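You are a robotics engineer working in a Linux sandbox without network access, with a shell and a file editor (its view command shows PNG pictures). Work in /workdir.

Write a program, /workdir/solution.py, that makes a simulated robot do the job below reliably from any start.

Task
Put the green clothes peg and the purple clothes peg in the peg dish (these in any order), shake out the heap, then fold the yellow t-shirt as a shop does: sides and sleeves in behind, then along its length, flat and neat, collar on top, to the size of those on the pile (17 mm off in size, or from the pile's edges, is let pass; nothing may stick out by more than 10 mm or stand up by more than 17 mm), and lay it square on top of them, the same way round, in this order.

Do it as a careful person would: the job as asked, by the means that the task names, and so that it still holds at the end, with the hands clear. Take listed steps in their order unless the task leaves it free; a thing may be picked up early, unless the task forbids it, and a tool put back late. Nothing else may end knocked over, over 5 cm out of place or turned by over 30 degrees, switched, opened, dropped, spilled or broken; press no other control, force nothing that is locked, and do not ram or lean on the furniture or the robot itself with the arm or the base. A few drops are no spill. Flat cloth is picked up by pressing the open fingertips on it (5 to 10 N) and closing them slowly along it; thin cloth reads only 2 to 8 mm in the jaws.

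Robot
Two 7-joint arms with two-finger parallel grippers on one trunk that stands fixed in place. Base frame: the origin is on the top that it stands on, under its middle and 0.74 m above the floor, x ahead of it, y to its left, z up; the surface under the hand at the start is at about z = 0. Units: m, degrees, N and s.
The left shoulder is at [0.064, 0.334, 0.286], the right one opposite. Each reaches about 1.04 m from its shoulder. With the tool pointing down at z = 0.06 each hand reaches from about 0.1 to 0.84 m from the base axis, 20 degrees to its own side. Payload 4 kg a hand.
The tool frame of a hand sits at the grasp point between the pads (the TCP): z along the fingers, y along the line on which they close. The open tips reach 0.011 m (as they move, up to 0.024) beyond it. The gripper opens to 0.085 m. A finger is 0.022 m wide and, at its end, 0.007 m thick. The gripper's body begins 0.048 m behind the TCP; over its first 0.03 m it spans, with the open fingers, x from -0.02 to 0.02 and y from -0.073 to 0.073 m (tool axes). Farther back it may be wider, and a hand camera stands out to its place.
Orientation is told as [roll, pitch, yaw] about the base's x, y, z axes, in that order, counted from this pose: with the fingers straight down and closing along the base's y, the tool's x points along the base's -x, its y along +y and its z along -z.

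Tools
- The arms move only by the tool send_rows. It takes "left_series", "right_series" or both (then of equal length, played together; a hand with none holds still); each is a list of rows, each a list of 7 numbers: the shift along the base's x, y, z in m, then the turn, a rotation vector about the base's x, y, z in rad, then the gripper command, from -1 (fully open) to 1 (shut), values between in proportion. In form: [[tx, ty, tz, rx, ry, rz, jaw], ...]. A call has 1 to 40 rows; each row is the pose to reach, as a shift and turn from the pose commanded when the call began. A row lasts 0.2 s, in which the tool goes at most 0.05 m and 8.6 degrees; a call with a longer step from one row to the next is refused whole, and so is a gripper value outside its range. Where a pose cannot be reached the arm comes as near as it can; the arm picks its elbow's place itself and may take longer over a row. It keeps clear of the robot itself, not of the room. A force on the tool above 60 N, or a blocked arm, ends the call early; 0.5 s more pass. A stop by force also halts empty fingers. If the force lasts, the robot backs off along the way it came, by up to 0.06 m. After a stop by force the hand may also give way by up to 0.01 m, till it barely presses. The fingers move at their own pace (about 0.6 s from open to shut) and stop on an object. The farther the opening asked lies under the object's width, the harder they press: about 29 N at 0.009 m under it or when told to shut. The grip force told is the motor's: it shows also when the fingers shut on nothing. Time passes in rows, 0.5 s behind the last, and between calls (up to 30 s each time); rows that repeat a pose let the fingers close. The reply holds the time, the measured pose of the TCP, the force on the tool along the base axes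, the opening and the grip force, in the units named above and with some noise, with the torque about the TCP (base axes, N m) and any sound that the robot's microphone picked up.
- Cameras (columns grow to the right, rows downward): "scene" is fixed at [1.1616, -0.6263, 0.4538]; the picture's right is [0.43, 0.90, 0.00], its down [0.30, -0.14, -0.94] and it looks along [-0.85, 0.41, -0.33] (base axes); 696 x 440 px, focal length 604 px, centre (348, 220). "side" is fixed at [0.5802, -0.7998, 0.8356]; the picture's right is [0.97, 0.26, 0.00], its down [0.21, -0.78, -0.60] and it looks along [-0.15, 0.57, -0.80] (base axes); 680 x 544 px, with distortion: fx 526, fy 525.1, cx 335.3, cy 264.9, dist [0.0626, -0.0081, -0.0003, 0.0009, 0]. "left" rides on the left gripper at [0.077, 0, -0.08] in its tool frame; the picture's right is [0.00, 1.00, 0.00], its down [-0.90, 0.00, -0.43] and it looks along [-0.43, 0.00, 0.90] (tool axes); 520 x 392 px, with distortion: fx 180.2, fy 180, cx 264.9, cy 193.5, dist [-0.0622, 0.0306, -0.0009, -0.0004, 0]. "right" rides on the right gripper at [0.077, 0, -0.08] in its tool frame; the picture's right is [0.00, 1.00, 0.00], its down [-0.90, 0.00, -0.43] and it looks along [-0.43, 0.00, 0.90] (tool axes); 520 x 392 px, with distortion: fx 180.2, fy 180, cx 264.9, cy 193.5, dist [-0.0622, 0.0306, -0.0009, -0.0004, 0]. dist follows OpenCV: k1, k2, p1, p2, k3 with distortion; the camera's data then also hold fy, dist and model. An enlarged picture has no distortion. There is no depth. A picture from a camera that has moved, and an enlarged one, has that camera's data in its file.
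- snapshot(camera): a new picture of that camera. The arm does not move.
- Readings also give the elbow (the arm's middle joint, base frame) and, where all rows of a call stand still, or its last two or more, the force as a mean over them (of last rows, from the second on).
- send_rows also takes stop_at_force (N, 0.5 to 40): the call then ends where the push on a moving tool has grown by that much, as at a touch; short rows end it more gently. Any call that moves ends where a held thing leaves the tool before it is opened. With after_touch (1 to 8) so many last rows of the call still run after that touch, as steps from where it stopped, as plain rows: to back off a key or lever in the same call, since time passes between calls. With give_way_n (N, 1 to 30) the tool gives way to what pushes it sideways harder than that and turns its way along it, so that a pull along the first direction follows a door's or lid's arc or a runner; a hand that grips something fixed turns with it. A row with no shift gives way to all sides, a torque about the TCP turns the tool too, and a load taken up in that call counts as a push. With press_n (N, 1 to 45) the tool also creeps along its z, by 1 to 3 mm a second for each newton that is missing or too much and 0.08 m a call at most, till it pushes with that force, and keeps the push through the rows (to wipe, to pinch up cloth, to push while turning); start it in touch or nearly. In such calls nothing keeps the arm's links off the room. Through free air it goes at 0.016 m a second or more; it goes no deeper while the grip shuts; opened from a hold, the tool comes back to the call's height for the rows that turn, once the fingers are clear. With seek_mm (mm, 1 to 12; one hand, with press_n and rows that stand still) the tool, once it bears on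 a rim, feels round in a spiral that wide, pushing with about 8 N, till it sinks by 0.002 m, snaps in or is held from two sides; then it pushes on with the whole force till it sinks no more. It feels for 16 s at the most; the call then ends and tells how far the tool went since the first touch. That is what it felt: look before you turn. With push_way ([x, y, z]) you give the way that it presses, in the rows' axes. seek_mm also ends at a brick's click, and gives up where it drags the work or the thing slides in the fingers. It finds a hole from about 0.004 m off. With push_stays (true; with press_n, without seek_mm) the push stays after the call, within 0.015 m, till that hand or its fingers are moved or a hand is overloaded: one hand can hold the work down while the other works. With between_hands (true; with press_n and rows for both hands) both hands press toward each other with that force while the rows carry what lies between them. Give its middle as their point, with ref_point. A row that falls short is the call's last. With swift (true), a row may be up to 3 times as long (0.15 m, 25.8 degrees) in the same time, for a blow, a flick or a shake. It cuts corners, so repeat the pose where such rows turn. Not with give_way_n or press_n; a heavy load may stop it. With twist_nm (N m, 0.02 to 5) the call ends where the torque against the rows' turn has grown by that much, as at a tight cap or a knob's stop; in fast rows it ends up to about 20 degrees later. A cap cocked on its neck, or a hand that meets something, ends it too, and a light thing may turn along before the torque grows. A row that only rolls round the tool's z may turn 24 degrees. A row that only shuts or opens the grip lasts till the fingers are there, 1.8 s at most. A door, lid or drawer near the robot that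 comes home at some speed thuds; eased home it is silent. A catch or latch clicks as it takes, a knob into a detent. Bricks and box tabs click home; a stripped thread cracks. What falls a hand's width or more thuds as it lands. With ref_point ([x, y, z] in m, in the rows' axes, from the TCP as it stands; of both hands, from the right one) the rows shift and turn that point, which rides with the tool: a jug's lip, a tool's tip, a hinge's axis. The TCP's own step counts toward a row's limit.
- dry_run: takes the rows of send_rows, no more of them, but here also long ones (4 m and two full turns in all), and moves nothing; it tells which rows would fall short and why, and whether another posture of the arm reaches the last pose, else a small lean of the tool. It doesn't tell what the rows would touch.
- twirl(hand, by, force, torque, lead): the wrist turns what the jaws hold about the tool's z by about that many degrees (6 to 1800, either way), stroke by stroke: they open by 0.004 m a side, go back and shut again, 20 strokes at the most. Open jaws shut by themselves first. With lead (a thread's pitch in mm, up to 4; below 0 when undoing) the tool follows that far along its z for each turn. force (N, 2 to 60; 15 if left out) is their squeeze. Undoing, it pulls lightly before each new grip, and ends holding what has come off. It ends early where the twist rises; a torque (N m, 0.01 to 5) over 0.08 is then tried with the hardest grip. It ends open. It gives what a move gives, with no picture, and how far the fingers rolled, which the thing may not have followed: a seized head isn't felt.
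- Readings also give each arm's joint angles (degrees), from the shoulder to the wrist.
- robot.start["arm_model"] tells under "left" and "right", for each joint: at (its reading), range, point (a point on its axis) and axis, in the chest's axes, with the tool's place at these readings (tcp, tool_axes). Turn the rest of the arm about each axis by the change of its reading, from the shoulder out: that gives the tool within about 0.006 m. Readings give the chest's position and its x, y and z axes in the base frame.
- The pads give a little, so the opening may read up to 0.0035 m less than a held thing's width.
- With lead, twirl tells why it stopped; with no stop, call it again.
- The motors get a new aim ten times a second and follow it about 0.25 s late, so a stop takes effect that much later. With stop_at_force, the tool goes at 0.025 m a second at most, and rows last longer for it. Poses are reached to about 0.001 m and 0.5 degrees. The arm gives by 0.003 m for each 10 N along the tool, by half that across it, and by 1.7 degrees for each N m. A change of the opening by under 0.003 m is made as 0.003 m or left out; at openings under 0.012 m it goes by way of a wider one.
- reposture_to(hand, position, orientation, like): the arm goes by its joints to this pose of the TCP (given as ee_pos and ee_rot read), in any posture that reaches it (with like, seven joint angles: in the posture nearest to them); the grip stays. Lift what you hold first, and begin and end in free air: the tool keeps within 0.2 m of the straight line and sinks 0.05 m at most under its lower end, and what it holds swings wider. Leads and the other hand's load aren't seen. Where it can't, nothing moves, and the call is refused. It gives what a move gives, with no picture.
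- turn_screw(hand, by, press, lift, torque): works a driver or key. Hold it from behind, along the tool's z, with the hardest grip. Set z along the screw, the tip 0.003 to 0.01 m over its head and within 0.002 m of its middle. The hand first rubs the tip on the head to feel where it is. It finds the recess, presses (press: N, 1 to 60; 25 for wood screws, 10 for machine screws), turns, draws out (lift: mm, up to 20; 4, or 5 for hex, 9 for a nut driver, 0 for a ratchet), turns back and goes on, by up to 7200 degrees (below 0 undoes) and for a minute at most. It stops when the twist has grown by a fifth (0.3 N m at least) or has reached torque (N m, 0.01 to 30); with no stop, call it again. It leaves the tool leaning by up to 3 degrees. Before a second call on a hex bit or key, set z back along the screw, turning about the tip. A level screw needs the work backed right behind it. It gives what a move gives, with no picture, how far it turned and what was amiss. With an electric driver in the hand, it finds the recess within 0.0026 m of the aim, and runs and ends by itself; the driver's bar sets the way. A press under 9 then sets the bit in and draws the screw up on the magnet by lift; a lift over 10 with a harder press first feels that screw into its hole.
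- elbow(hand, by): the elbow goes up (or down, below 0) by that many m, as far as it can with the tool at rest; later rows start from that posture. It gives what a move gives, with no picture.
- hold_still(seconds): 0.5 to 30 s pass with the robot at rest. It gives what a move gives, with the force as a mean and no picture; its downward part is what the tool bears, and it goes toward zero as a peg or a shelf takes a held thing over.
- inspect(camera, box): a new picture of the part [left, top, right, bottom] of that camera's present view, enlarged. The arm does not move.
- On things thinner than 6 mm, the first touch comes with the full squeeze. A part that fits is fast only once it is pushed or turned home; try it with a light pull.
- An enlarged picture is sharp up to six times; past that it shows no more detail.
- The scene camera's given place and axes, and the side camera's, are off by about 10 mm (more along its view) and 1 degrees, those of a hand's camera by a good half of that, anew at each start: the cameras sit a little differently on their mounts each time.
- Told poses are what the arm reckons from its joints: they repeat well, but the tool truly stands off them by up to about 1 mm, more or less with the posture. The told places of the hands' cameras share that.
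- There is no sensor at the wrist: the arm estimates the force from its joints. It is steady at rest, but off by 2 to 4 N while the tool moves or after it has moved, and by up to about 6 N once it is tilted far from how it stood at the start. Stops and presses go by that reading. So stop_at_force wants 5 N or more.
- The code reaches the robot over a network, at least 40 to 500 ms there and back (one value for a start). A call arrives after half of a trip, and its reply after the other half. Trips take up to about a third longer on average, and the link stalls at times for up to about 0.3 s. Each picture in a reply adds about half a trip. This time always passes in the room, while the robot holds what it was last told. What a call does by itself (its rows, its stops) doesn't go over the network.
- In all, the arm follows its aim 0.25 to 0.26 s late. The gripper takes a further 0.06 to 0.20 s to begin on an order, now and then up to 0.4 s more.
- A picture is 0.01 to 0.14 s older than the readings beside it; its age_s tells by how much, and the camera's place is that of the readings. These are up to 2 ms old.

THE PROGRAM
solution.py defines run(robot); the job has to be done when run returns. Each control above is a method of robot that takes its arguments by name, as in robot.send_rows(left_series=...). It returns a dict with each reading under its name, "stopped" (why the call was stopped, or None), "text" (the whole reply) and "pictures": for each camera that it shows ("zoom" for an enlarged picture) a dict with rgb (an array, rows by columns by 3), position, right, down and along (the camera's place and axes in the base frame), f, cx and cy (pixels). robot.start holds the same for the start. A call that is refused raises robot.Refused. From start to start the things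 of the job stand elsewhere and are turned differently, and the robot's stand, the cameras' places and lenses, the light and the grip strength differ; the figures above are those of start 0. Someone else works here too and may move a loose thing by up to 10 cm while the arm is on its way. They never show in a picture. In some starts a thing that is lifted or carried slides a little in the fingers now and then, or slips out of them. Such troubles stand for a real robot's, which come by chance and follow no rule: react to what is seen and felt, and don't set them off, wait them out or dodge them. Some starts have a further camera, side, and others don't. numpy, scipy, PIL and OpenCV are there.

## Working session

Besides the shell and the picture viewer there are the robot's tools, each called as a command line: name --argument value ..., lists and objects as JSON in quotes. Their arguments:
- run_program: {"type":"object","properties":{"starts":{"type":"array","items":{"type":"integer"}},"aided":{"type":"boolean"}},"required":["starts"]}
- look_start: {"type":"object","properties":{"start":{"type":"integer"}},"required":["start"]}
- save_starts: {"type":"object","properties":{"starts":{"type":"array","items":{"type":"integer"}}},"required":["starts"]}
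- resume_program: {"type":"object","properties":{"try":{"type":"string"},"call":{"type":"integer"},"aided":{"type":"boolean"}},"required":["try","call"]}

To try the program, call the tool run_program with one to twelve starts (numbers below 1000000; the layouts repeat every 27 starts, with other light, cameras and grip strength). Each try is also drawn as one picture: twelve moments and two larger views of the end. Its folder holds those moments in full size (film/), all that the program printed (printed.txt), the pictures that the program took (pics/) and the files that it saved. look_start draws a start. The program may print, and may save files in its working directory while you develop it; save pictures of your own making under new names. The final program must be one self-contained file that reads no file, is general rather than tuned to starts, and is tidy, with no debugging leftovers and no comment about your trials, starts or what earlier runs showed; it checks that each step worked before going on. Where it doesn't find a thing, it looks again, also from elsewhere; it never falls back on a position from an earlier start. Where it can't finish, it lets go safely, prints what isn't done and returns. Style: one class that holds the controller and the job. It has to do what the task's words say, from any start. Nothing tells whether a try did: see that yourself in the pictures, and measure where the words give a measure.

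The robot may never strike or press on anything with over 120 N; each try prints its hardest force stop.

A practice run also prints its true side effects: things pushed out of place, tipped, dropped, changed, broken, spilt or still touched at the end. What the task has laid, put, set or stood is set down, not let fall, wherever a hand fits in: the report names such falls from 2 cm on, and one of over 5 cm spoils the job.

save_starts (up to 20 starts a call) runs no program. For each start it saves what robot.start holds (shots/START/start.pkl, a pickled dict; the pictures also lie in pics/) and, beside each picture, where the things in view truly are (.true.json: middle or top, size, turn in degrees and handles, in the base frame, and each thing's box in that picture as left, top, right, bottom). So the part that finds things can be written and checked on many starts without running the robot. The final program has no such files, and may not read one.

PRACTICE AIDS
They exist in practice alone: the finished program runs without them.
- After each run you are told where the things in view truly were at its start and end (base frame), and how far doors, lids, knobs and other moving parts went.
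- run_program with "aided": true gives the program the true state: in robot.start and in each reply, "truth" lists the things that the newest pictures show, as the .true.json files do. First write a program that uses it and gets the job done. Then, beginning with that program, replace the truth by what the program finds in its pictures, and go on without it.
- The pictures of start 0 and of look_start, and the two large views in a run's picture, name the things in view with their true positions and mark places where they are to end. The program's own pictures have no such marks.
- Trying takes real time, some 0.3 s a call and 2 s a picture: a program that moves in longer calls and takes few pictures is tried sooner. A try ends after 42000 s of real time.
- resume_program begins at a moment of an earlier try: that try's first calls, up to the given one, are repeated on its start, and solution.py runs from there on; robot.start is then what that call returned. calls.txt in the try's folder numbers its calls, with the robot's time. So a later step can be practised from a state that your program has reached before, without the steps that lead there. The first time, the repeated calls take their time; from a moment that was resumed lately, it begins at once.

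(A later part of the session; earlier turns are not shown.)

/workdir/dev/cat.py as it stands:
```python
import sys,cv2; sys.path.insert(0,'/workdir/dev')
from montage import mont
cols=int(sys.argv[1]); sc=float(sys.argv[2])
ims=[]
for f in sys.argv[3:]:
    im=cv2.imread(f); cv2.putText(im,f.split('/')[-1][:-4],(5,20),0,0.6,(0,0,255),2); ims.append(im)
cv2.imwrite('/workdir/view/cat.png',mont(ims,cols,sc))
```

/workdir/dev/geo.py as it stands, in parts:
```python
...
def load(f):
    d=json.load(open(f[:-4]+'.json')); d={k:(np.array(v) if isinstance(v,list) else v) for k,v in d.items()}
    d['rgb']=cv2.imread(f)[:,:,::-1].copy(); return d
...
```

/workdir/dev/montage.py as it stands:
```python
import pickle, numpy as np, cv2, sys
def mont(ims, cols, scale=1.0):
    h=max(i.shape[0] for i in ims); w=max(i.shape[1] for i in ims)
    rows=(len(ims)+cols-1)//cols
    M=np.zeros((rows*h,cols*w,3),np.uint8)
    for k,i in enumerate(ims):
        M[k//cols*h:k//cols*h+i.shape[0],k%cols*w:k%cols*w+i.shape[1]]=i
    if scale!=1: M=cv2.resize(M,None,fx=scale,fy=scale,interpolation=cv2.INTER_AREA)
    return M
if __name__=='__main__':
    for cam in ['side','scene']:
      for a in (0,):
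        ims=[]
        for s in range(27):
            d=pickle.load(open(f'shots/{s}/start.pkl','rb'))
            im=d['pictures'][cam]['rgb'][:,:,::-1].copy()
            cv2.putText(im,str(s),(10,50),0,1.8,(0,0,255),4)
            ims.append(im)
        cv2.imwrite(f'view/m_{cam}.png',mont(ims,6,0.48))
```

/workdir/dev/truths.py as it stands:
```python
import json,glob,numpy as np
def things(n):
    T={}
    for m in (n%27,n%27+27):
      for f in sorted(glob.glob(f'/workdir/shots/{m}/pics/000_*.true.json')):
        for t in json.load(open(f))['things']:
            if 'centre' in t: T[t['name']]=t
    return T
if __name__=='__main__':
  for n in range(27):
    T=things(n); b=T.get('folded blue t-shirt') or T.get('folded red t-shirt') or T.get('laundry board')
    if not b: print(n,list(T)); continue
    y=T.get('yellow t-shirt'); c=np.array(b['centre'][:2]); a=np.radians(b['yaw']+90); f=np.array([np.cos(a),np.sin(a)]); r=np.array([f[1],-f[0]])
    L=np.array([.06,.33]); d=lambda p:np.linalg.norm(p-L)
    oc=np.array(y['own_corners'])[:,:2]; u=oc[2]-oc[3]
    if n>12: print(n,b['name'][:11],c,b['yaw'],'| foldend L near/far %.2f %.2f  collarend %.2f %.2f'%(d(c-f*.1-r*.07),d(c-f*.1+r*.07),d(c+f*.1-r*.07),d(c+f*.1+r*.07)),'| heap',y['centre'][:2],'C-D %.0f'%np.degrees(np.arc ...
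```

View /workdir/view/tops.png

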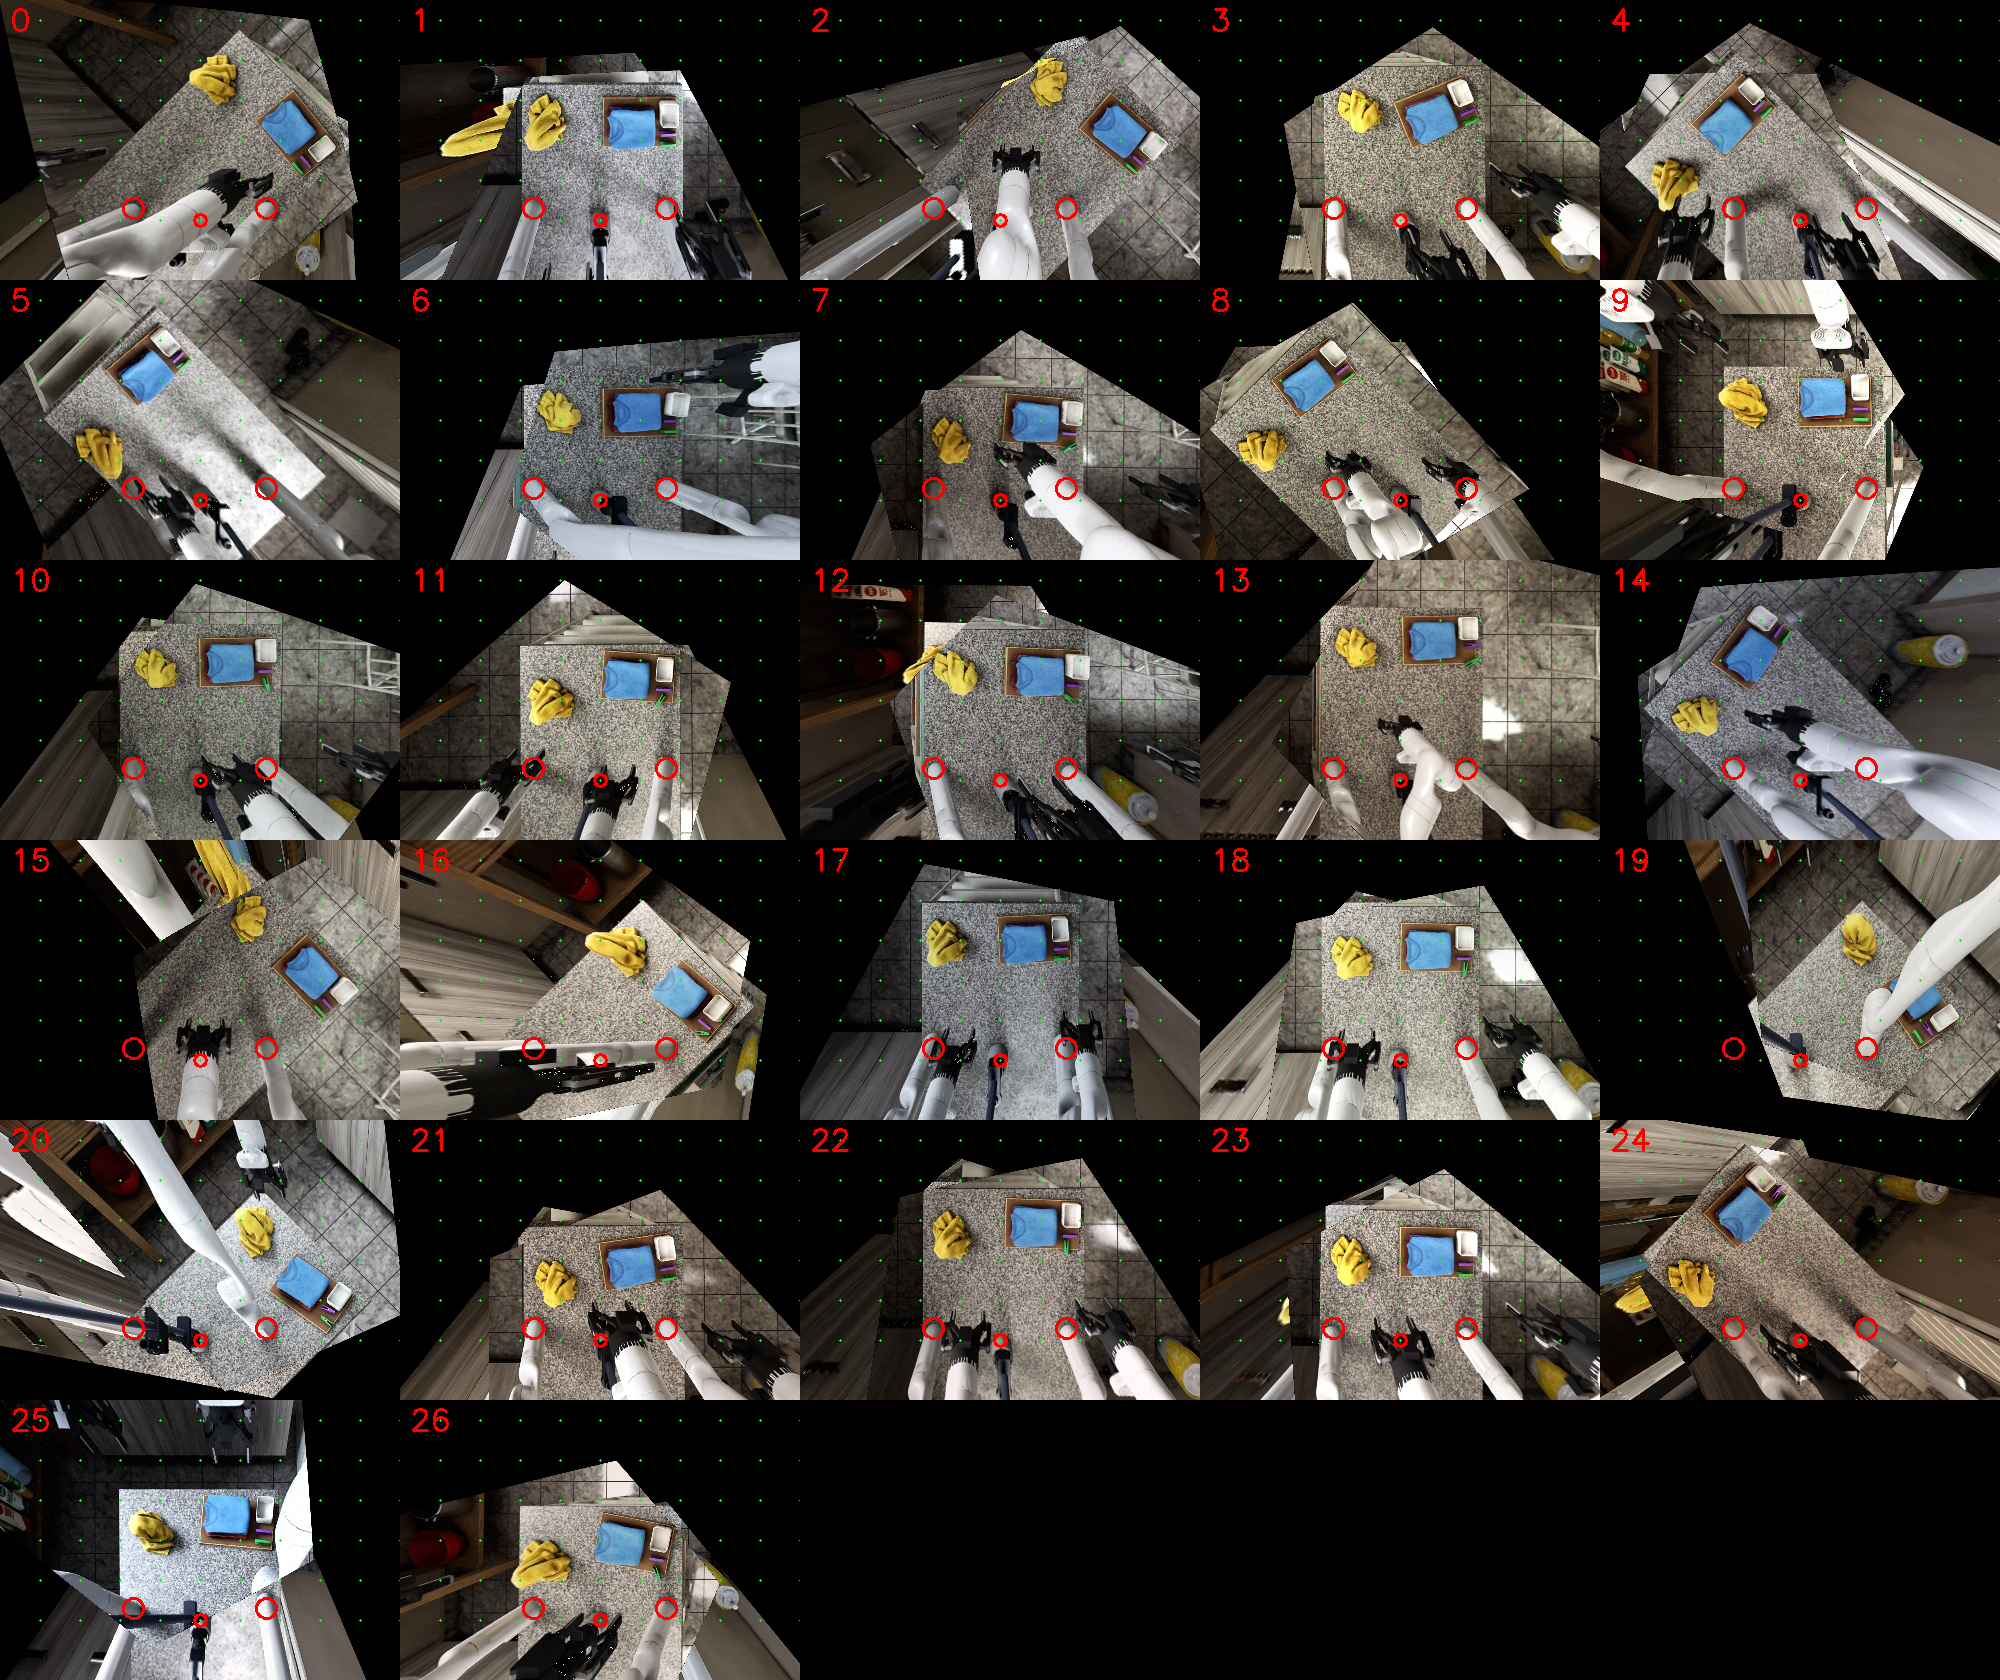

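```bash
cd /workdir; ls runs/006_start91/pics | grep png | tr '\n' ' '; python3 - <<'E'
import glob,os
fs=[]
for s in (10,37,64,91,118,145):
    p=sorted(glob.glob(f'runs/006_start{s}/pics/*_zoom.png')); fs+=p[:2]
print(fs)
os.system('python3 dev/cat.py 4 0.9 '+' '.join(fs))
E
```

```text
000_left.png 000_right.png 000_scene.png 000_side.png 012_side.png 015_side.png 016_scene.png 021_side.png 022_zoom.png 027_left.png 028_right.png 032_side.png 033_scene.png 038_side.png 039_zoom.png 040_zoom.png 041_zoom.png ['runs/006_start10/pics/021_zoom.png', 'runs/006_start10/pics/039_zoom.png', 'runs/006_start37/pics/021_zoom.png', 'runs/006_start37/pics/038_zoom.png', 'runs/006_start64/pics/022_zoom.png', 'runs/006_start64/pics/040_zoom.png', 'runs/006_start91/pics/022_zoom.png', 'runs/006_start91/pics/039_zoom.png', 'runs/006_start118/pics/022_zoom.png', 'runs/006_start118/pics/040_zoom.png', 'runs/006_start145/pics/022_zoom.png', 'runs/006_start145/pics/041_zoom.png']
```

View /workdir/view/cat.png

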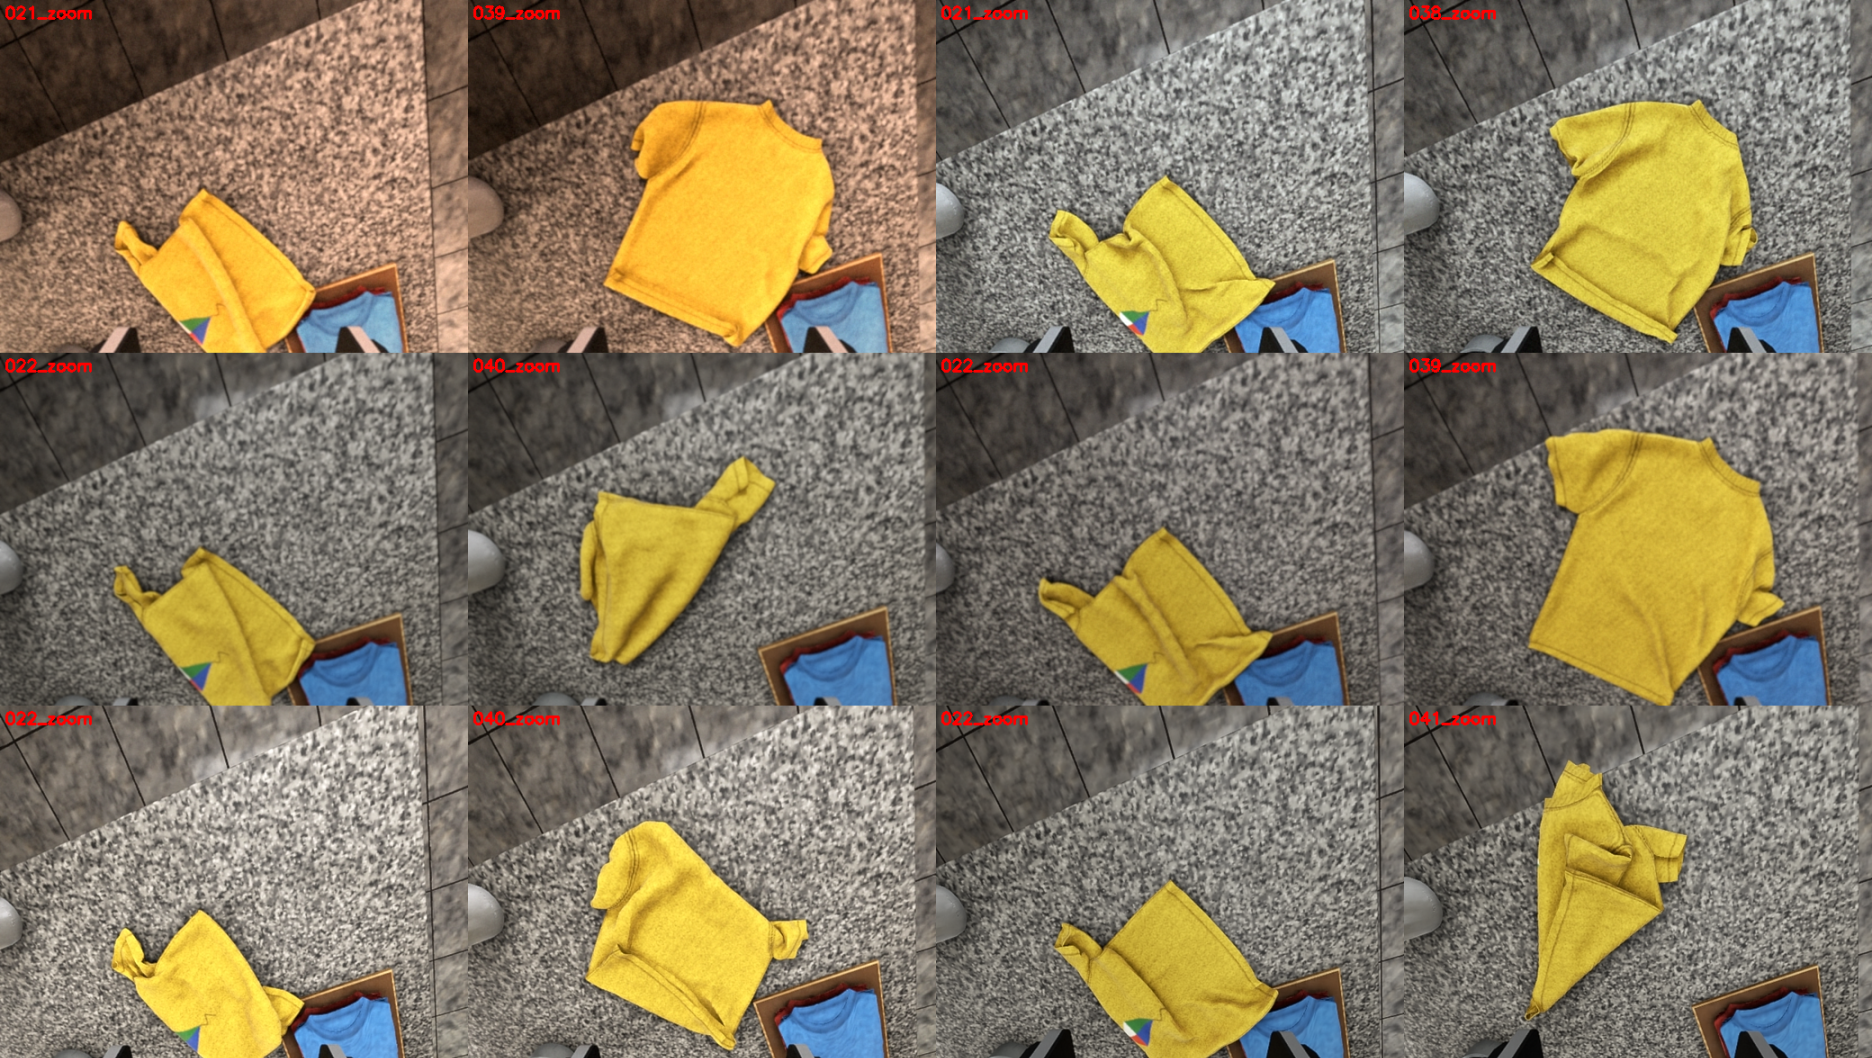

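```bash
cd /workdir; python3 - <<'E'
import glob,os,cv2,numpy as np
ims=[]
for s in (10,37,91,118):
    for c in ('side','scene'):
      p=sorted(glob.glob(f'runs/006_start{s}/pics/*_{c}.png'))
      f=p[-2] if c=='side' else p[-1]
      im=cv2.imread(f); h=cv2.cvtColor(im,cv2.COLOR_BGR2HSV); m=((h[...,0]>15)&(h[...,0]<35)&(h[...,1]>150)&(h[...,2]>70)).astype('u1')
      n,l,st,ce=cv2.connectedComponentsWithStats(m); k=1+st[1:,4].argmax(); x,y,w,hh=st[k,:4]; cx,cy=x+w//2,y+hh//2; r=int(max(w,hh)*0.6)
      im=cv2.copyMakeBorder(im,300,300,300,300,0)[cy+300-r:cy+300+r,cx+300-r:cx+300+r]; ims.append(cv2.resize(im,(420,420),interpolation=cv2.INTER_CUBIC))
cv2.imwrite('view/cat.png',np.vstack([np.hstack(ims[0::2]),np.hstack(ims[1::2])]))
E
```

```text
(no output)
```

View /workdir/view/cat.png

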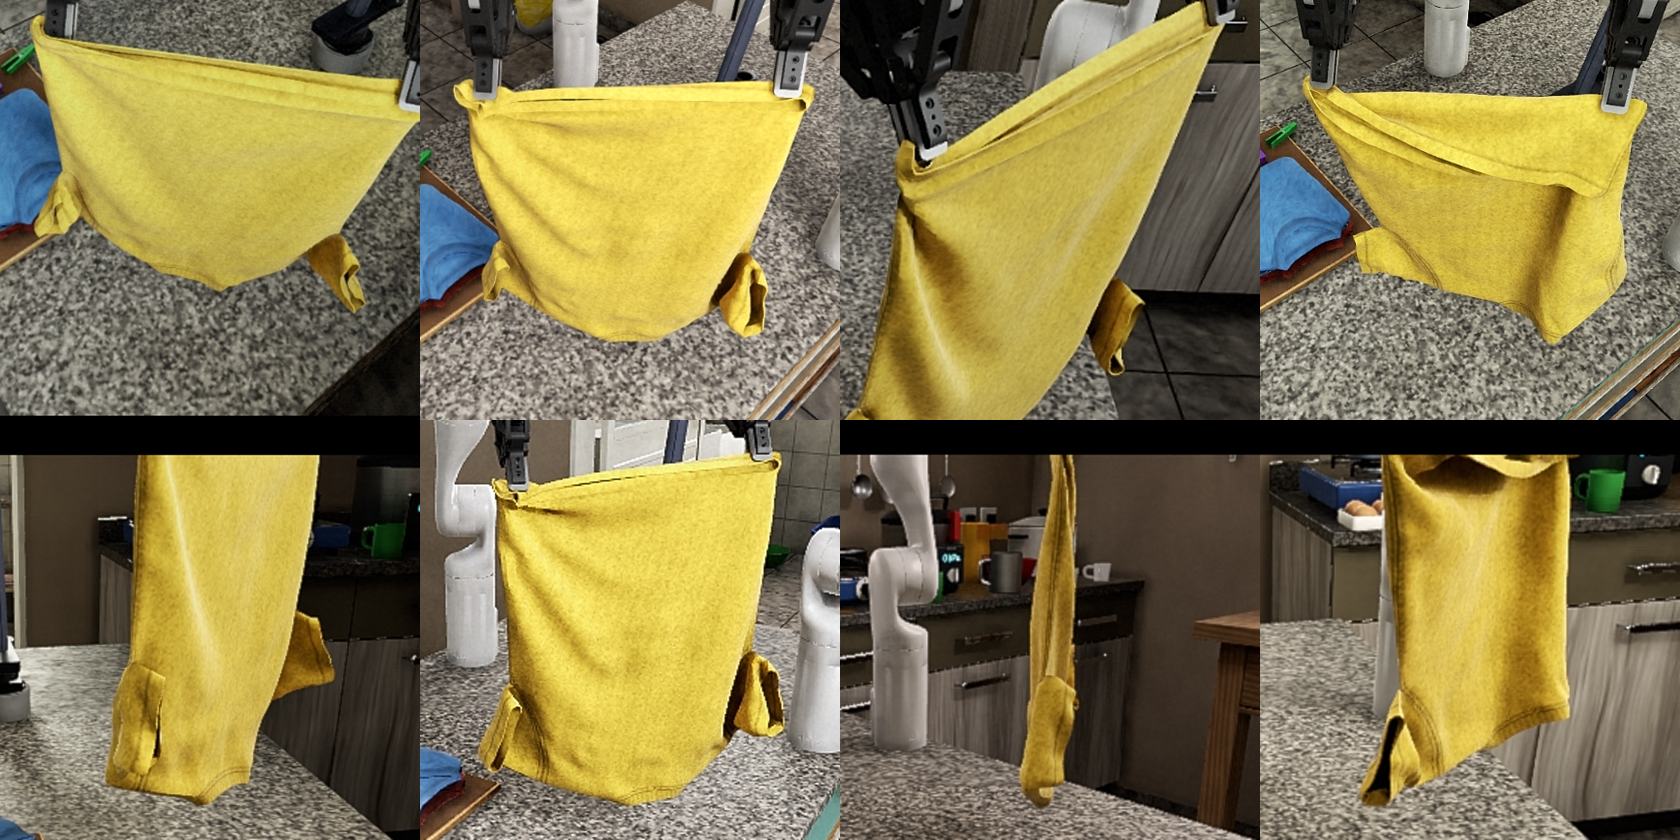

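```bash
cd /workdir; cat runs/004_start0/pics/007_right.json; echo; cat runs/004_start0/pics/008_zoom.json; echo; sed -n '/^def run/,$p' runs/004_start0/solution.py; python3 - <<'E'
import pickle
s=pickle.load(open('shots/0/start.pkl','rb')); print({k:(v if k!='rgb' else v.shape) for k,v in s['pictures']['left'].items()}); print(list(s))
import sys; sys.path.insert(0,'dev')
from truths import things
for k,v in things(0).items(): print(k,v)
E
```

```text
{"position": [0.45, -0.4606, 0.4007], "right": [-1.0, -0.0002, 0.0031], "down": [0.0012, 0.9018, 0.4323], "along": [-0.003, 0.4323, -0.9017], "f": 180.2, "cx": 264.9, "cy": 193.5, "fy": 180.0, "dist": [-0.0622, 0.0306, -0.0009, -0.0004, 0], "model": "radial", "age_s": 0.086}
{"position": [0.4506, -0.4598, 0.4014], "right": [-1.0, -0.0004, 0.0064], "down": [0.0024, 0.9043, 0.427], "along": [-0.006, 0.427, -0.9042], "f": 283.6, "cx": 267.7, "cy": 314.4, "age_s": 0.086}
def run(robot):
    print('wall',time.time()%100000, os.cpu_count())
    b=Base(robot)
    y=b.truth('yellow t-shirt'); pg=b.truth('purple clothes peg')
    c=np.array(y['centre']); g=np.array(pg['centre'])
    for h,p,yaw in (('left',[0.40,0.30,0.40],-90),('right',[0.40,-0.30,0.40],90)):
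        try:
            b.last=robot.reposture_to(hand=h,position=p,orientation=[0,0,yaw],like=[float(x) for x in like(h,p,yaw)])
            b.sync(h); print(h,b.last['time'],b.last[h+'_joint angles'],b.last[h+'_ee_pos'],b.last[h+'_ee_rot'],time.time()-b.t0)
        except robot.Refused as e: print('refused',e)
    b.snap('left'); b.snap('right')
    h='left' if g[1]>0 else 'right'
    m=0.65*g+0.35*c
    y0=-90 if h=='left' else 90; sg=-1 if h=='left' else 1
    for k,(z,dy) in enumerate(((0.32,0),(0.25,90))):
        b.go(h,[m[0],m[1],z],rpy(0,0,y0+sg*dy)); print(b.last[h+'_joint angles'])
        b.snap(h); b.zoom(h,[100,0,420,240])
    print('wall',time.time()%100000)
{'position': array([ 0.3816, -0.0416,  0.4521]), 'right': array([ 7.e-04,  1.e+00, -3.e-04]), 'down': array([ 9.031e-01, -5.000e-04,  4.295e-01]), 'along': array([ 4.295e-01, -6.000e-04, -9.031e-01]), 'f': 180.2, 'cx': 264.9, 'cy': 193.5, 'fy': 180.0, 'dist': array([-0.0622,  0.0306, -0.0009, -0.0004,  0.    ]), 'model': 'radial', 'age_s': 0.081, 'rgb': (392, 520, 3)}
['stopped', 'text', 'time', 'left_ee_pos', 'left_ee_rot', 'left_wrist_force', 'left_moment', 'left_finger_gap', 'left_grasp_force', 'left_joint angles', 'left_elbow', 'right_ee_pos', 'right_ee_rot', 'right_wrist_force', 'right_moment', 'right_finger_gap', 'right_grasp_force', 'right_joint angles', 'right_elbow', 'chest position', 'chest axes', 'pictures', 'arm_model']
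green clothes peg {'name': 'green clothes peg', 'centre': [0.28, -0.494, 0.021], 'size': [0.012, 0.072, 0.018], 'yaw': -51.0, 'tilt': 0, 'foot_top_z': [0.012, 0.03], 'box': [220, 206, 238, 235]}
purple clothes peg {'name': 'purple clothes peg', 'centre': [0.311, -0.533, 0.021], 'size': [0.012, 0.072, 0.018], 'yaw': -51.0, 'tilt': 0, 'foot_top_z': [0.012, 0.03], 'box': [194, 212, 210, 242]}
yellow t-shirt {'name': 'yellow t-shirt', 'centre': [0.709, -0.103, 0.032], 'corners': [[0.604, -0.145, 0.004], [0.829, -0.146, 0.008], [0.808, -0.058, 0.002], [0.588, -0.09, 0.003]], 'top_z': 0.111, 'own_corners': [[0.66, -0.165, 0.001], [0.702, -0.106, 0.001], [0.816, -0.132, 0.001], [0.615, -0.093, 0.001]], 'lies_open': 0.2, 'neck': [0.782, -0.056, 0.005], 'box': [306, 415, 456, 547]}
folded blue t-shirt {'name': 'folded blue t-shirt', 'centre': [0.482, -0.457, 0.043], 'size': [0.189, 0.229, 0.021], 'yaw': -51.0, 'tilt': 0, 'foot_top_z': [0.033, 0.054], 'box': [249, 316, 405, 458]}
folded red t-shirt {'name': 'folded red t-shirt', 'centre': [0.49, -0.455, 0.022], 'size': [0.189, 0.229, 0.021], 'yaw': -52.0, 'tilt': 0, 'foot_top_z': [0.01, 0.034], 'box': [290, 334, 403, 458]}
laundry board {'name': 'laundry board', 'centre': [0.441, -0.487, 0.006], 'size': [0.24, 0.36, 0.012], 'yaw': -51.0, 'tilt': 0, 'foot_top_z': [0.0, 0.012], 'box': [169, 304, 433, 526]}
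peg dish {'name': 'peg dish', 'centre': [0.375, -0.613, 0.027], 'size': [0.11, 0.08, 0.03], 'yaw': -51.0, 'tilt': 0, 'foot_top_z': [0.012, 0.042], 'box': [108, 212, 180, 264]}
```

```bash
cd /workdir; python3 dev/cat.py 4 0.9 $(for s in 0 7; do for f in 004_left 005_right 007_right 008_zoom 011_right 012_zoom 000_left 000_right; do echo runs/004_start$s/pics/$f.png; done; done)
```

```text
[ WARN:0@0.054] global loadsave.cpp:275 findDecoder imread_('runs/004_start7/pics/004_left.png'): can't open/read file: check file path/integrity
[ WARN:0@0.055] global loadsave.cpp:275 findDecoder imread_('runs/004_start7/pics/005_right.png'): can't open/read file: check file path/integrity
[ WARN:0@0.055] global loadsave.cpp:275 findDecoder imread_('runs/004_start7/pics/007_right.png'): can't open/read file: check file path/integrity
[ WARN:0@0.055] global loadsave.cpp:275 findDecoder imread_('runs/004_start7/pics/008_zoom.png'): can't open/read file: check file path/integrity
[ WARN:0@0.055] global loadsave.cpp:275 findDecoder imread_('runs/004_start7/pics/011_right.png'): can't open/read file: check file path/integrity
[ WARN:0@0.055] global loadsave.cpp:275 findDecoder imread_('runs/004_start7/pics/012_zoom.png'): can't open/read file: check file path/integrity
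Traceback (most recent call last):
  File "/workdir/dev/cat.py", line 7, in <module>
    cv2.imwrite('/workdir/view/cat.png',mont(ims,cols,sc))
                                        ~~~~^^^^^^^^^^^^^
  File "/workdir/dev/montage.py", line 3, in mont
    h=max(i.shape[0] for i in ims); w=max(i.shape[1] for i in ims)
  File "/workdir/dev/montage.py", line 3, in <genexpr>
    h=max(i.shape[0] for i in ims); w=max(i.shape[1] for i in ims)
          ^^^^^^^
AttributeError: 'NoneType' object has no attribute 'shape'
```

View /workdir/view/cat.png

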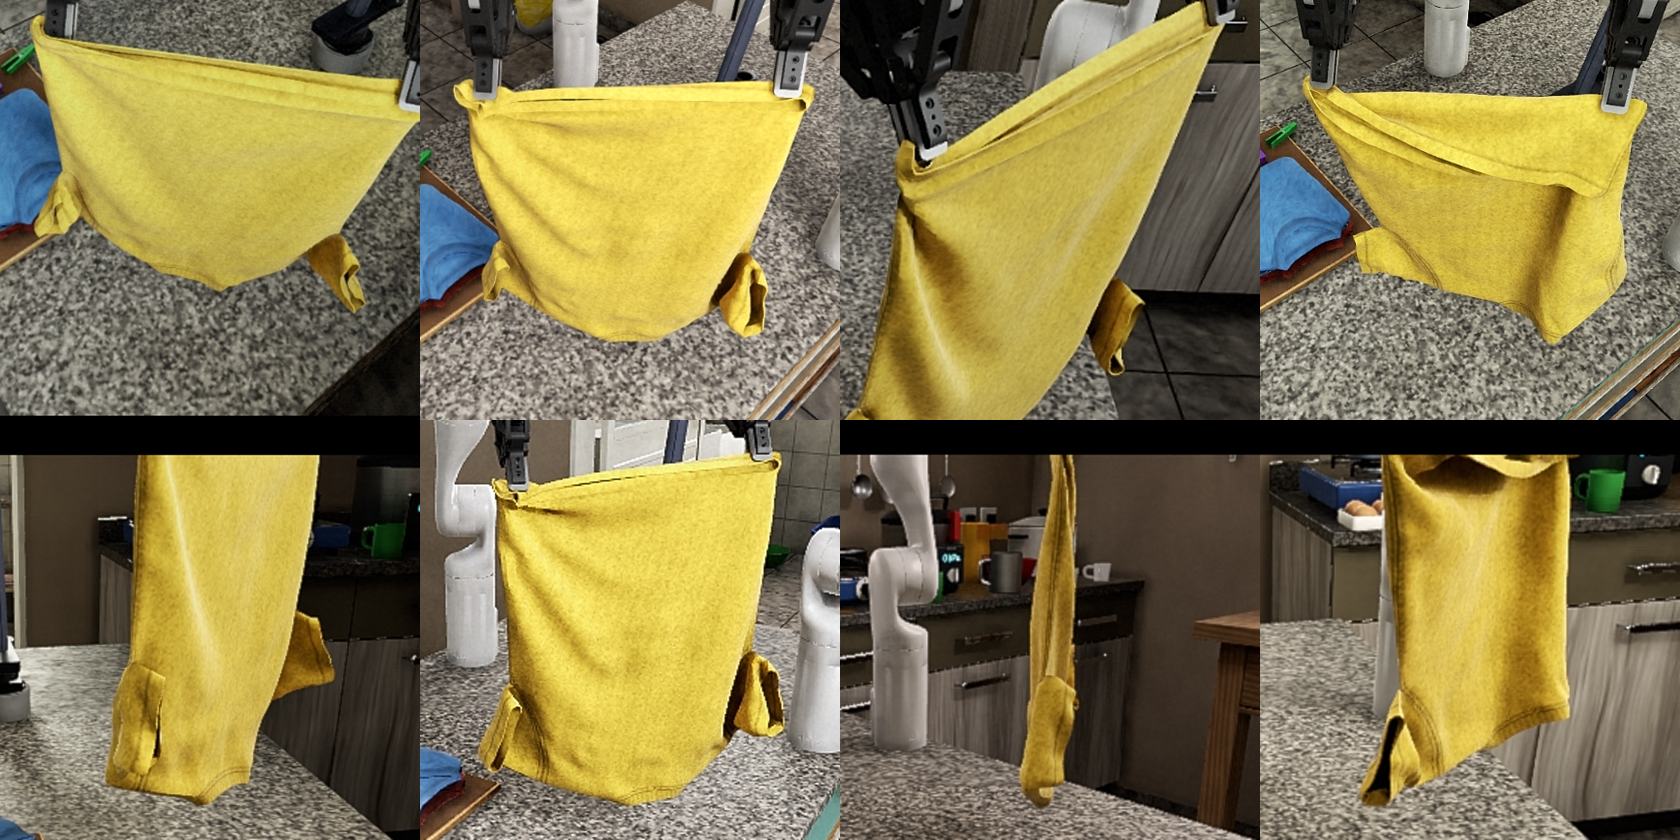

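```bash
mkdir -p /workdir/src; cd /workdir; cat > src/a_head.py <<'E'
"""Puts two pegs in their dish, spreads a heaped t-shirt, folds it and lays it on the pile."""
import itertools

import cv2
import numpy as np
from scipy import ndimage
from scipy.optimize import least_squares, minimize
from scipy.spatial.transform import Rotation


# ---------------------------------------------------------------- plane geometry

def unit(v):
    return np.asarray(v, float) / max(np.linalg.norm(v), 1e-9)


def heading(v):
    return np.degrees(np.arctan2(v[1], v[0]))


def toward(angle):
    return np.array([np.cos(np.radians(angle)), np.sin(np.radians(angle))])


def wrap(angle):
    return (angle + 180) % 360 - 180


def outer(frame, points):
    """From a frame (x, y, heading of its y axis) to the base."""
    return frame[:2] + np.asarray(points, float) @ [toward(frame[2] - 90), toward(frame[2])]


def inner(frame, points):
    """From the base to a frame."""
    return (np.asarray(points, float) - frame[:2]) @ np.transpose([toward(frame[2] - 90), toward(frame[2])])


def moved(frame, x=0.0, y=0.0, turn=0.0):
    return np.array([*outer(frame, (x, y)), frame[2] + turn])


def box_distance(frame, size, points):
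    """How far points lie outside a rectangle round the frame's origin; below 0 inside."""
    over = np.abs(inner(frame, points)) - np.asarray(size) / 2
    return np.linalg.norm(np.maximum(over, 0), axis=-1) + np.minimum(over.max(-1), 0)


def tight_box(points):
    """Frame and size of the least rectangle round points, its y axis along the longer side."""
    centre, size, turn = cv2.minAreaRect(np.float32(points * 1000))
    return np.array([*np.divide(centre, 1000), turn + 90 * (size[0] < size[1])]), np.sort(size) / 1000

E
cat > src/c_vision.py <<'E'

# ---------------------------------------------------------------- pictures

CLEAR_ROWS = 228        # below this row of a hand's picture the fingers are in the way


def camera_of(picture, fix):
    """Place and axes of a camera, put right by a shift and a turn in its own axes."""
    axes = np.array([picture['right'], picture['down'], picture['along']], float)
    return picture['position'] + fix[:3] @ axes, Rotation.from_rotvec(fix[3:]).as_matrix() @ axes


def raster(centre, half, cell):
    """The base's x and y at each cell of a square map."""
    steps = np.arange(-half, half, cell)
    return np.stack(np.meshgrid(centre[0] + steps, centre[1] + steps), -1)


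def top_view(picture, fix, cells, z):
    """What a picture shows at the cells of a map at height z, and where it shows anything."""
    place, axes = camera_of(picture, fix)
    rays = (np.dstack([cells, np.full(cells.shape[:2], z)]) - place) @ axes.T
    x, y = (rays[..., k] / np.maximum(rays[..., 2], 1e-3) for k in (0, 1))
    seen = (np.abs(x) < 1.5) & (y > -1.2) & (y < 0.19)
    x, y = x * seen, y * seen
    if picture.get('dist') is not None:
        k1, k2, p1, p2, k3 = picture['dist']
        r = x * x + y * y
        k = 1 + r * (k1 + r * (k2 + r * k3))
        x, y = x * k + 2 * p1 * x * y + p2 * (r + 2 * x * x), y * k + p1 * (r + 2 * y * y) + 2 * p2 * x * y
    u, v = picture['cx'] + picture['f'] * x, picture['cy'] + picture.get('fy', picture['f']) * y
    rows, columns = picture['rgb'].shape[:2]
    seen &= (u > 1) & (v > 1) & (u < columns - 2) & (v < rows - 2)
    colour = cv2.remap(np.float32(picture['rgb']), np.float32(u), np.float32(v), cv2.INTER_LINEAR)
    return colour * seen[..., None], seen


def blur(image, sigma):
    return cv2.GaussianBlur(np.float32(image), (0, 0), sigma)


def disc(radius):
    return cv2.getStructuringElement(cv2.MORPH_ELLIPSE, (2 * radius + 1,) * 2)


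def opened(mask, radius):
    return cv2.morphologyEx(np.uint8(mask), cv2.MORPH_OPEN, disc(radius)) > 0


def closed(mask, radius):
    return cv2.morphologyEx(np.uint8(mask), cv2.MORPH_CLOSE, disc(radius)) > 0


def largest(mask):
    labels, count = ndimage.label(mask)
    return labels == 1 + np.bincount(labels.ravel())[1:].argmax() if count else mask


def grain(colour, seen):
    """The fine texture of a top view, of equal contrast everywhere."""
    grey = np.log(colour.mean(2) + 8)
    fine = blur(grey, 0.8) - blur(grey, 3)
    return np.float32(fine / np.sqrt(blur(fine ** 2, 8) + 1e-4) * (cv2.erode(np.uint8(seen), disc(5)) > 0))


def grain_matches(a, b, half=12, reach=14):
    """Cells (column, row) of two grain maps that show the same spot."""
    found, edge = [], half + reach
    for row, column in itertools.product(range(edge, len(a) - edge, 2 * half), repeat=2):
        patch = a[row - half:row + half, column - half:column + half]
        if not patch.all() or not b[row, column]:
            continue
        score = cv2.matchTemplate(b[row - edge:row + edge, column - edge:column + edge], patch, cv2.TM_CCORR_NORMED)
        j, i = np.unravel_index(score.argmax(), score.shape)
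        if score[j, i] > 0.55 and min(i, j) > 0 and max(i, j) < 2 * reach and np.sort(score, None)[-25] < 0.5 * score[j, i]:
            peak = [(v[0] - v[2]) / (2 * (v[0] - 2 * v[1] + v[2])) for v in (score[j, i - 1:i + 2], score[j - 1:j + 2, i])]
            found.append([column, row, column + i - reach + peak[0], row + j - reach + peak[1]])
    return np.reshape(found, (-1, 2, 2))


def calibrate(shots, cell=0.002):
    """The fixes of the hands' cameras under which all their pictures of the counter agree."""
    cells, fixes = raster((0.35, 0), 0.6, cell), np.zeros((2, 6))
    for _ in range(2):
        grains = [grain(*top_view(picture, fixes[HANDS.index(hand)], cells, 0)) for hand, picture in shots]
        sights = []
        for pair in itertools.combinations(range(len(shots)), 2):
            spots = cells[0, 0] + (grain_matches(grains[pair[0]], grains[pair[1]]) - 0.5) * cell
            for side, (hand, picture) in enumerate(shots[k] for k in pair):
                place, axes = camera_of(picture, fixes[HANDS.index(hand)])
                sights.append((HANDS.index(hand), picture, (np.c_[spots[:, side], np.zeros(len(spots))] - place) @ axes.T))

        def misfit(values):
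            hits = []
            for k, picture, rays in sights:
                place, axes = camera_of(picture, values.reshape(2, 6)[k])
                rays = rays @ axes
                hits.append(place[:2] - rays[:, :2] * place[2] / rays[:, 2:])
            return np.r_[(np.vstack(hits[::2]) - np.vstack(hits[1::2])).ravel(), values * 0.05]

        fit = least_squares(misfit, fixes.ravel(), loss='cauchy', f_scale=0.001)
        fixes = fit.x.reshape(2, 6)
    errors = np.abs(fit.fun[:-12])
    return dict(zip(HANDS, fixes)), int((errors < 0.002).sum() // 2), np.median(errors) if len(errors) else 1.0


def find_counter(views, cells):
    """Frame and size of the counter: the rectangle in which the top views agree. Also where it is bare."""
    grains = [grain(colour, seen) for colour, seen in views]
    agree = np.sort([blur(a * b, 6) for a, b in itertools.combinations(grains, 2)], 0)[-1]
    bare = largest(opened(agree > 0.42, 8))
    frame, size = tight_box(cells[bare])
    return frame, size, bare
E
cat > dev/lib.py <<'E'
import sys,glob,json,os,numpy as np,cv2
sys.path.insert(0,'/workdir/dev')
from geo import load
from truths import things
from montage import mont
HANDS=('left','right')
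for _f in sorted(glob.glob('/workdir/src/*.py')): exec(compile(open(_f).read(),_f,'exec'),globals())
def show(ims,cols,scale=1,name='cat'): cv2.imwrite(f'/workdir/view/{name}.png',mont([np.ascontiguousarray(np.uint8(np.clip(i,0,255))[:,:,::-1]) for i in ims],cols,scale))
E
cat > /tmp/t1.py <<'E'
import sys; sys.path.insert(0,'/workdir/dev')
from lib import *
import time,pickle
ims=[];out={}
for s in (0,2,4,5,7,8,13,19,20,21,24,26):
    fs=[f for f in sorted(glob.glob(f'/workdir/runs/004_start{s}/pics/*.png')) if f[:-4].split('_')[-1] in HANDS]
    shots=[(f[:-4].split('_')[-1],load(f)) for f in fs]; t=time.time()
    fix,n,e=calibrate(shots); out[s]=fix
    print(s,len(shots),n,round(e*1000,2),[(np.round(v[:3]*1000,1).tolist(),np.round(np.degrees(v[3:]),2).tolist()) for v in fix.values()],round(time.time()-t,1))
    cells=raster((0.35,0),0.8,0.002); views=[top_view(p,fix[h],cells,0) for h,p in shots]
    fr,size,bare=find_counter(views,cells)
    im=sum(v[0] for v in views)/np.maximum(sum(v[1] for v in views),1)[...,None]; im[bare,1]+=50
    im[np.abs(box_distance(fr,size,cells))<0.003]=(255,0,0); ims.append(im); print('   ',fr.round(3),size.round(3))
show(ims,4,0.55); pickle.dump(out,open('/tmp/fix004.pkl','wb'))
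E
python3 /tmp/t1.py
```

```text
0 6 579 0.21 [([1.8, 0.7, -14.2], [0.42, -0.04, 0.01]), ([3.1, 2.7, 4.1], [0.16, -0.12, -0.21])] 0.6
    [  0.355  -0.151 135.   ] [0.826 0.959]
2 6 328 0.14 [([3.6, 2.4, -0.0], [-0.1, -0.35, 0.11]), ([2.4, 3.4, 3.8], [0.23, -0.08, -0.13])] 0.5
    [ 0.42  -0.367 42.013] [0.732 0.861]
4 6 354 0.18 [([0.5, 1.9, 5.7], [0.07, -0.01, -0.2]), ([4.0, 3.6, -10.2], [0.51, 0.13, -0.1])] 0.5
    [ 0.322  0.298 44.31 ] [0.698 0.795]
5 6 377 0.23 [([-1.4, 3.2, 2.0], [0.05, -0.42, 0.98]), ([4.8, 1.6, -6.2], [-0.02, -0.41, -0.11])] 0.5
    [ 0.375  0.165 44.73 ] [0.739 0.897]
7 6 390 0.28 [([-3.2, 4.1, 7.4], [-0.3, 0.2, 0.81]), ([3.4, 1.6, 3.8], [0.41, -0.35, 0.21])] 0.5
    [ 2.0100e-01 -6.0000e-03  8.9504e+01] [0.757 0.829]
8 6 458 0.17 [([-3.3, 0.7, -1.1], [0.25, 0.16, -0.15]), ([2.3, -1.0, 6.1], [-0.32, 0.13, 0.24])] 0.5
    [  0.405   0.352 127.171] [0.723 0.726]
13 6 308 0.38 [([-4.0, -2.5, -2.8], [0.41, -0.25, 0.27]), ([5.7, 9.0, -8.9], [-0.08, -0.19, 0.43])] 0.5
    [ 4.8e-01 -6.0e-03  9.0e+01] [0.76  0.828]
19 6 250 0.24 [([6.5, -0.1, 4.3], [0.14, 0.03, -0.08]), ([2.1, 0.8, 7.8], [0.22, -0.1, -0.02])] 0.5
    [ 0.296 -0.377 45.   ] [0.618 0.791]
20 6 312 0.23 [([3.4, 3.7, -5.0], [-0.06, 0.21, 0.5]), ([2.0, -1.1, -8.5], [1.05, 0.04, -0.06])] 0.5
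    [ 0.315 -0.351 45.   ] [0.621 0.764]
21 6 427 0.22 [([1.1, -1.0, -1.0], [-0.28, -0.13, 0.85]), ([-10.2, -3.4, -16.8], [0.5, -0.15, -0.03])] 0.5
    [ 1.8900e-01 -7.0000e-03  8.9759e+01] [0.79  0.833]
24 6 386 0.22 [([6.6, 0.5, -4.4], [-0.07, -0.37, 0.47]), ([1.8, -5.5, 2.7], [-0.83, -0.51, 0.56])] 0.5
    [ 0.398  0.193 46.189] [0.755 0.923]
26 6 368 0.29 [([-3.5, -1.2, 5.6], [0.15, -0.54, -0.06]), ([0.1, 0.2, 12.5], [0.23, 0.25, 0.47])] 0.5
    [ 2.0700e-01 -1.2000e-02  9.0424e+01] [0.742 0.823]
```

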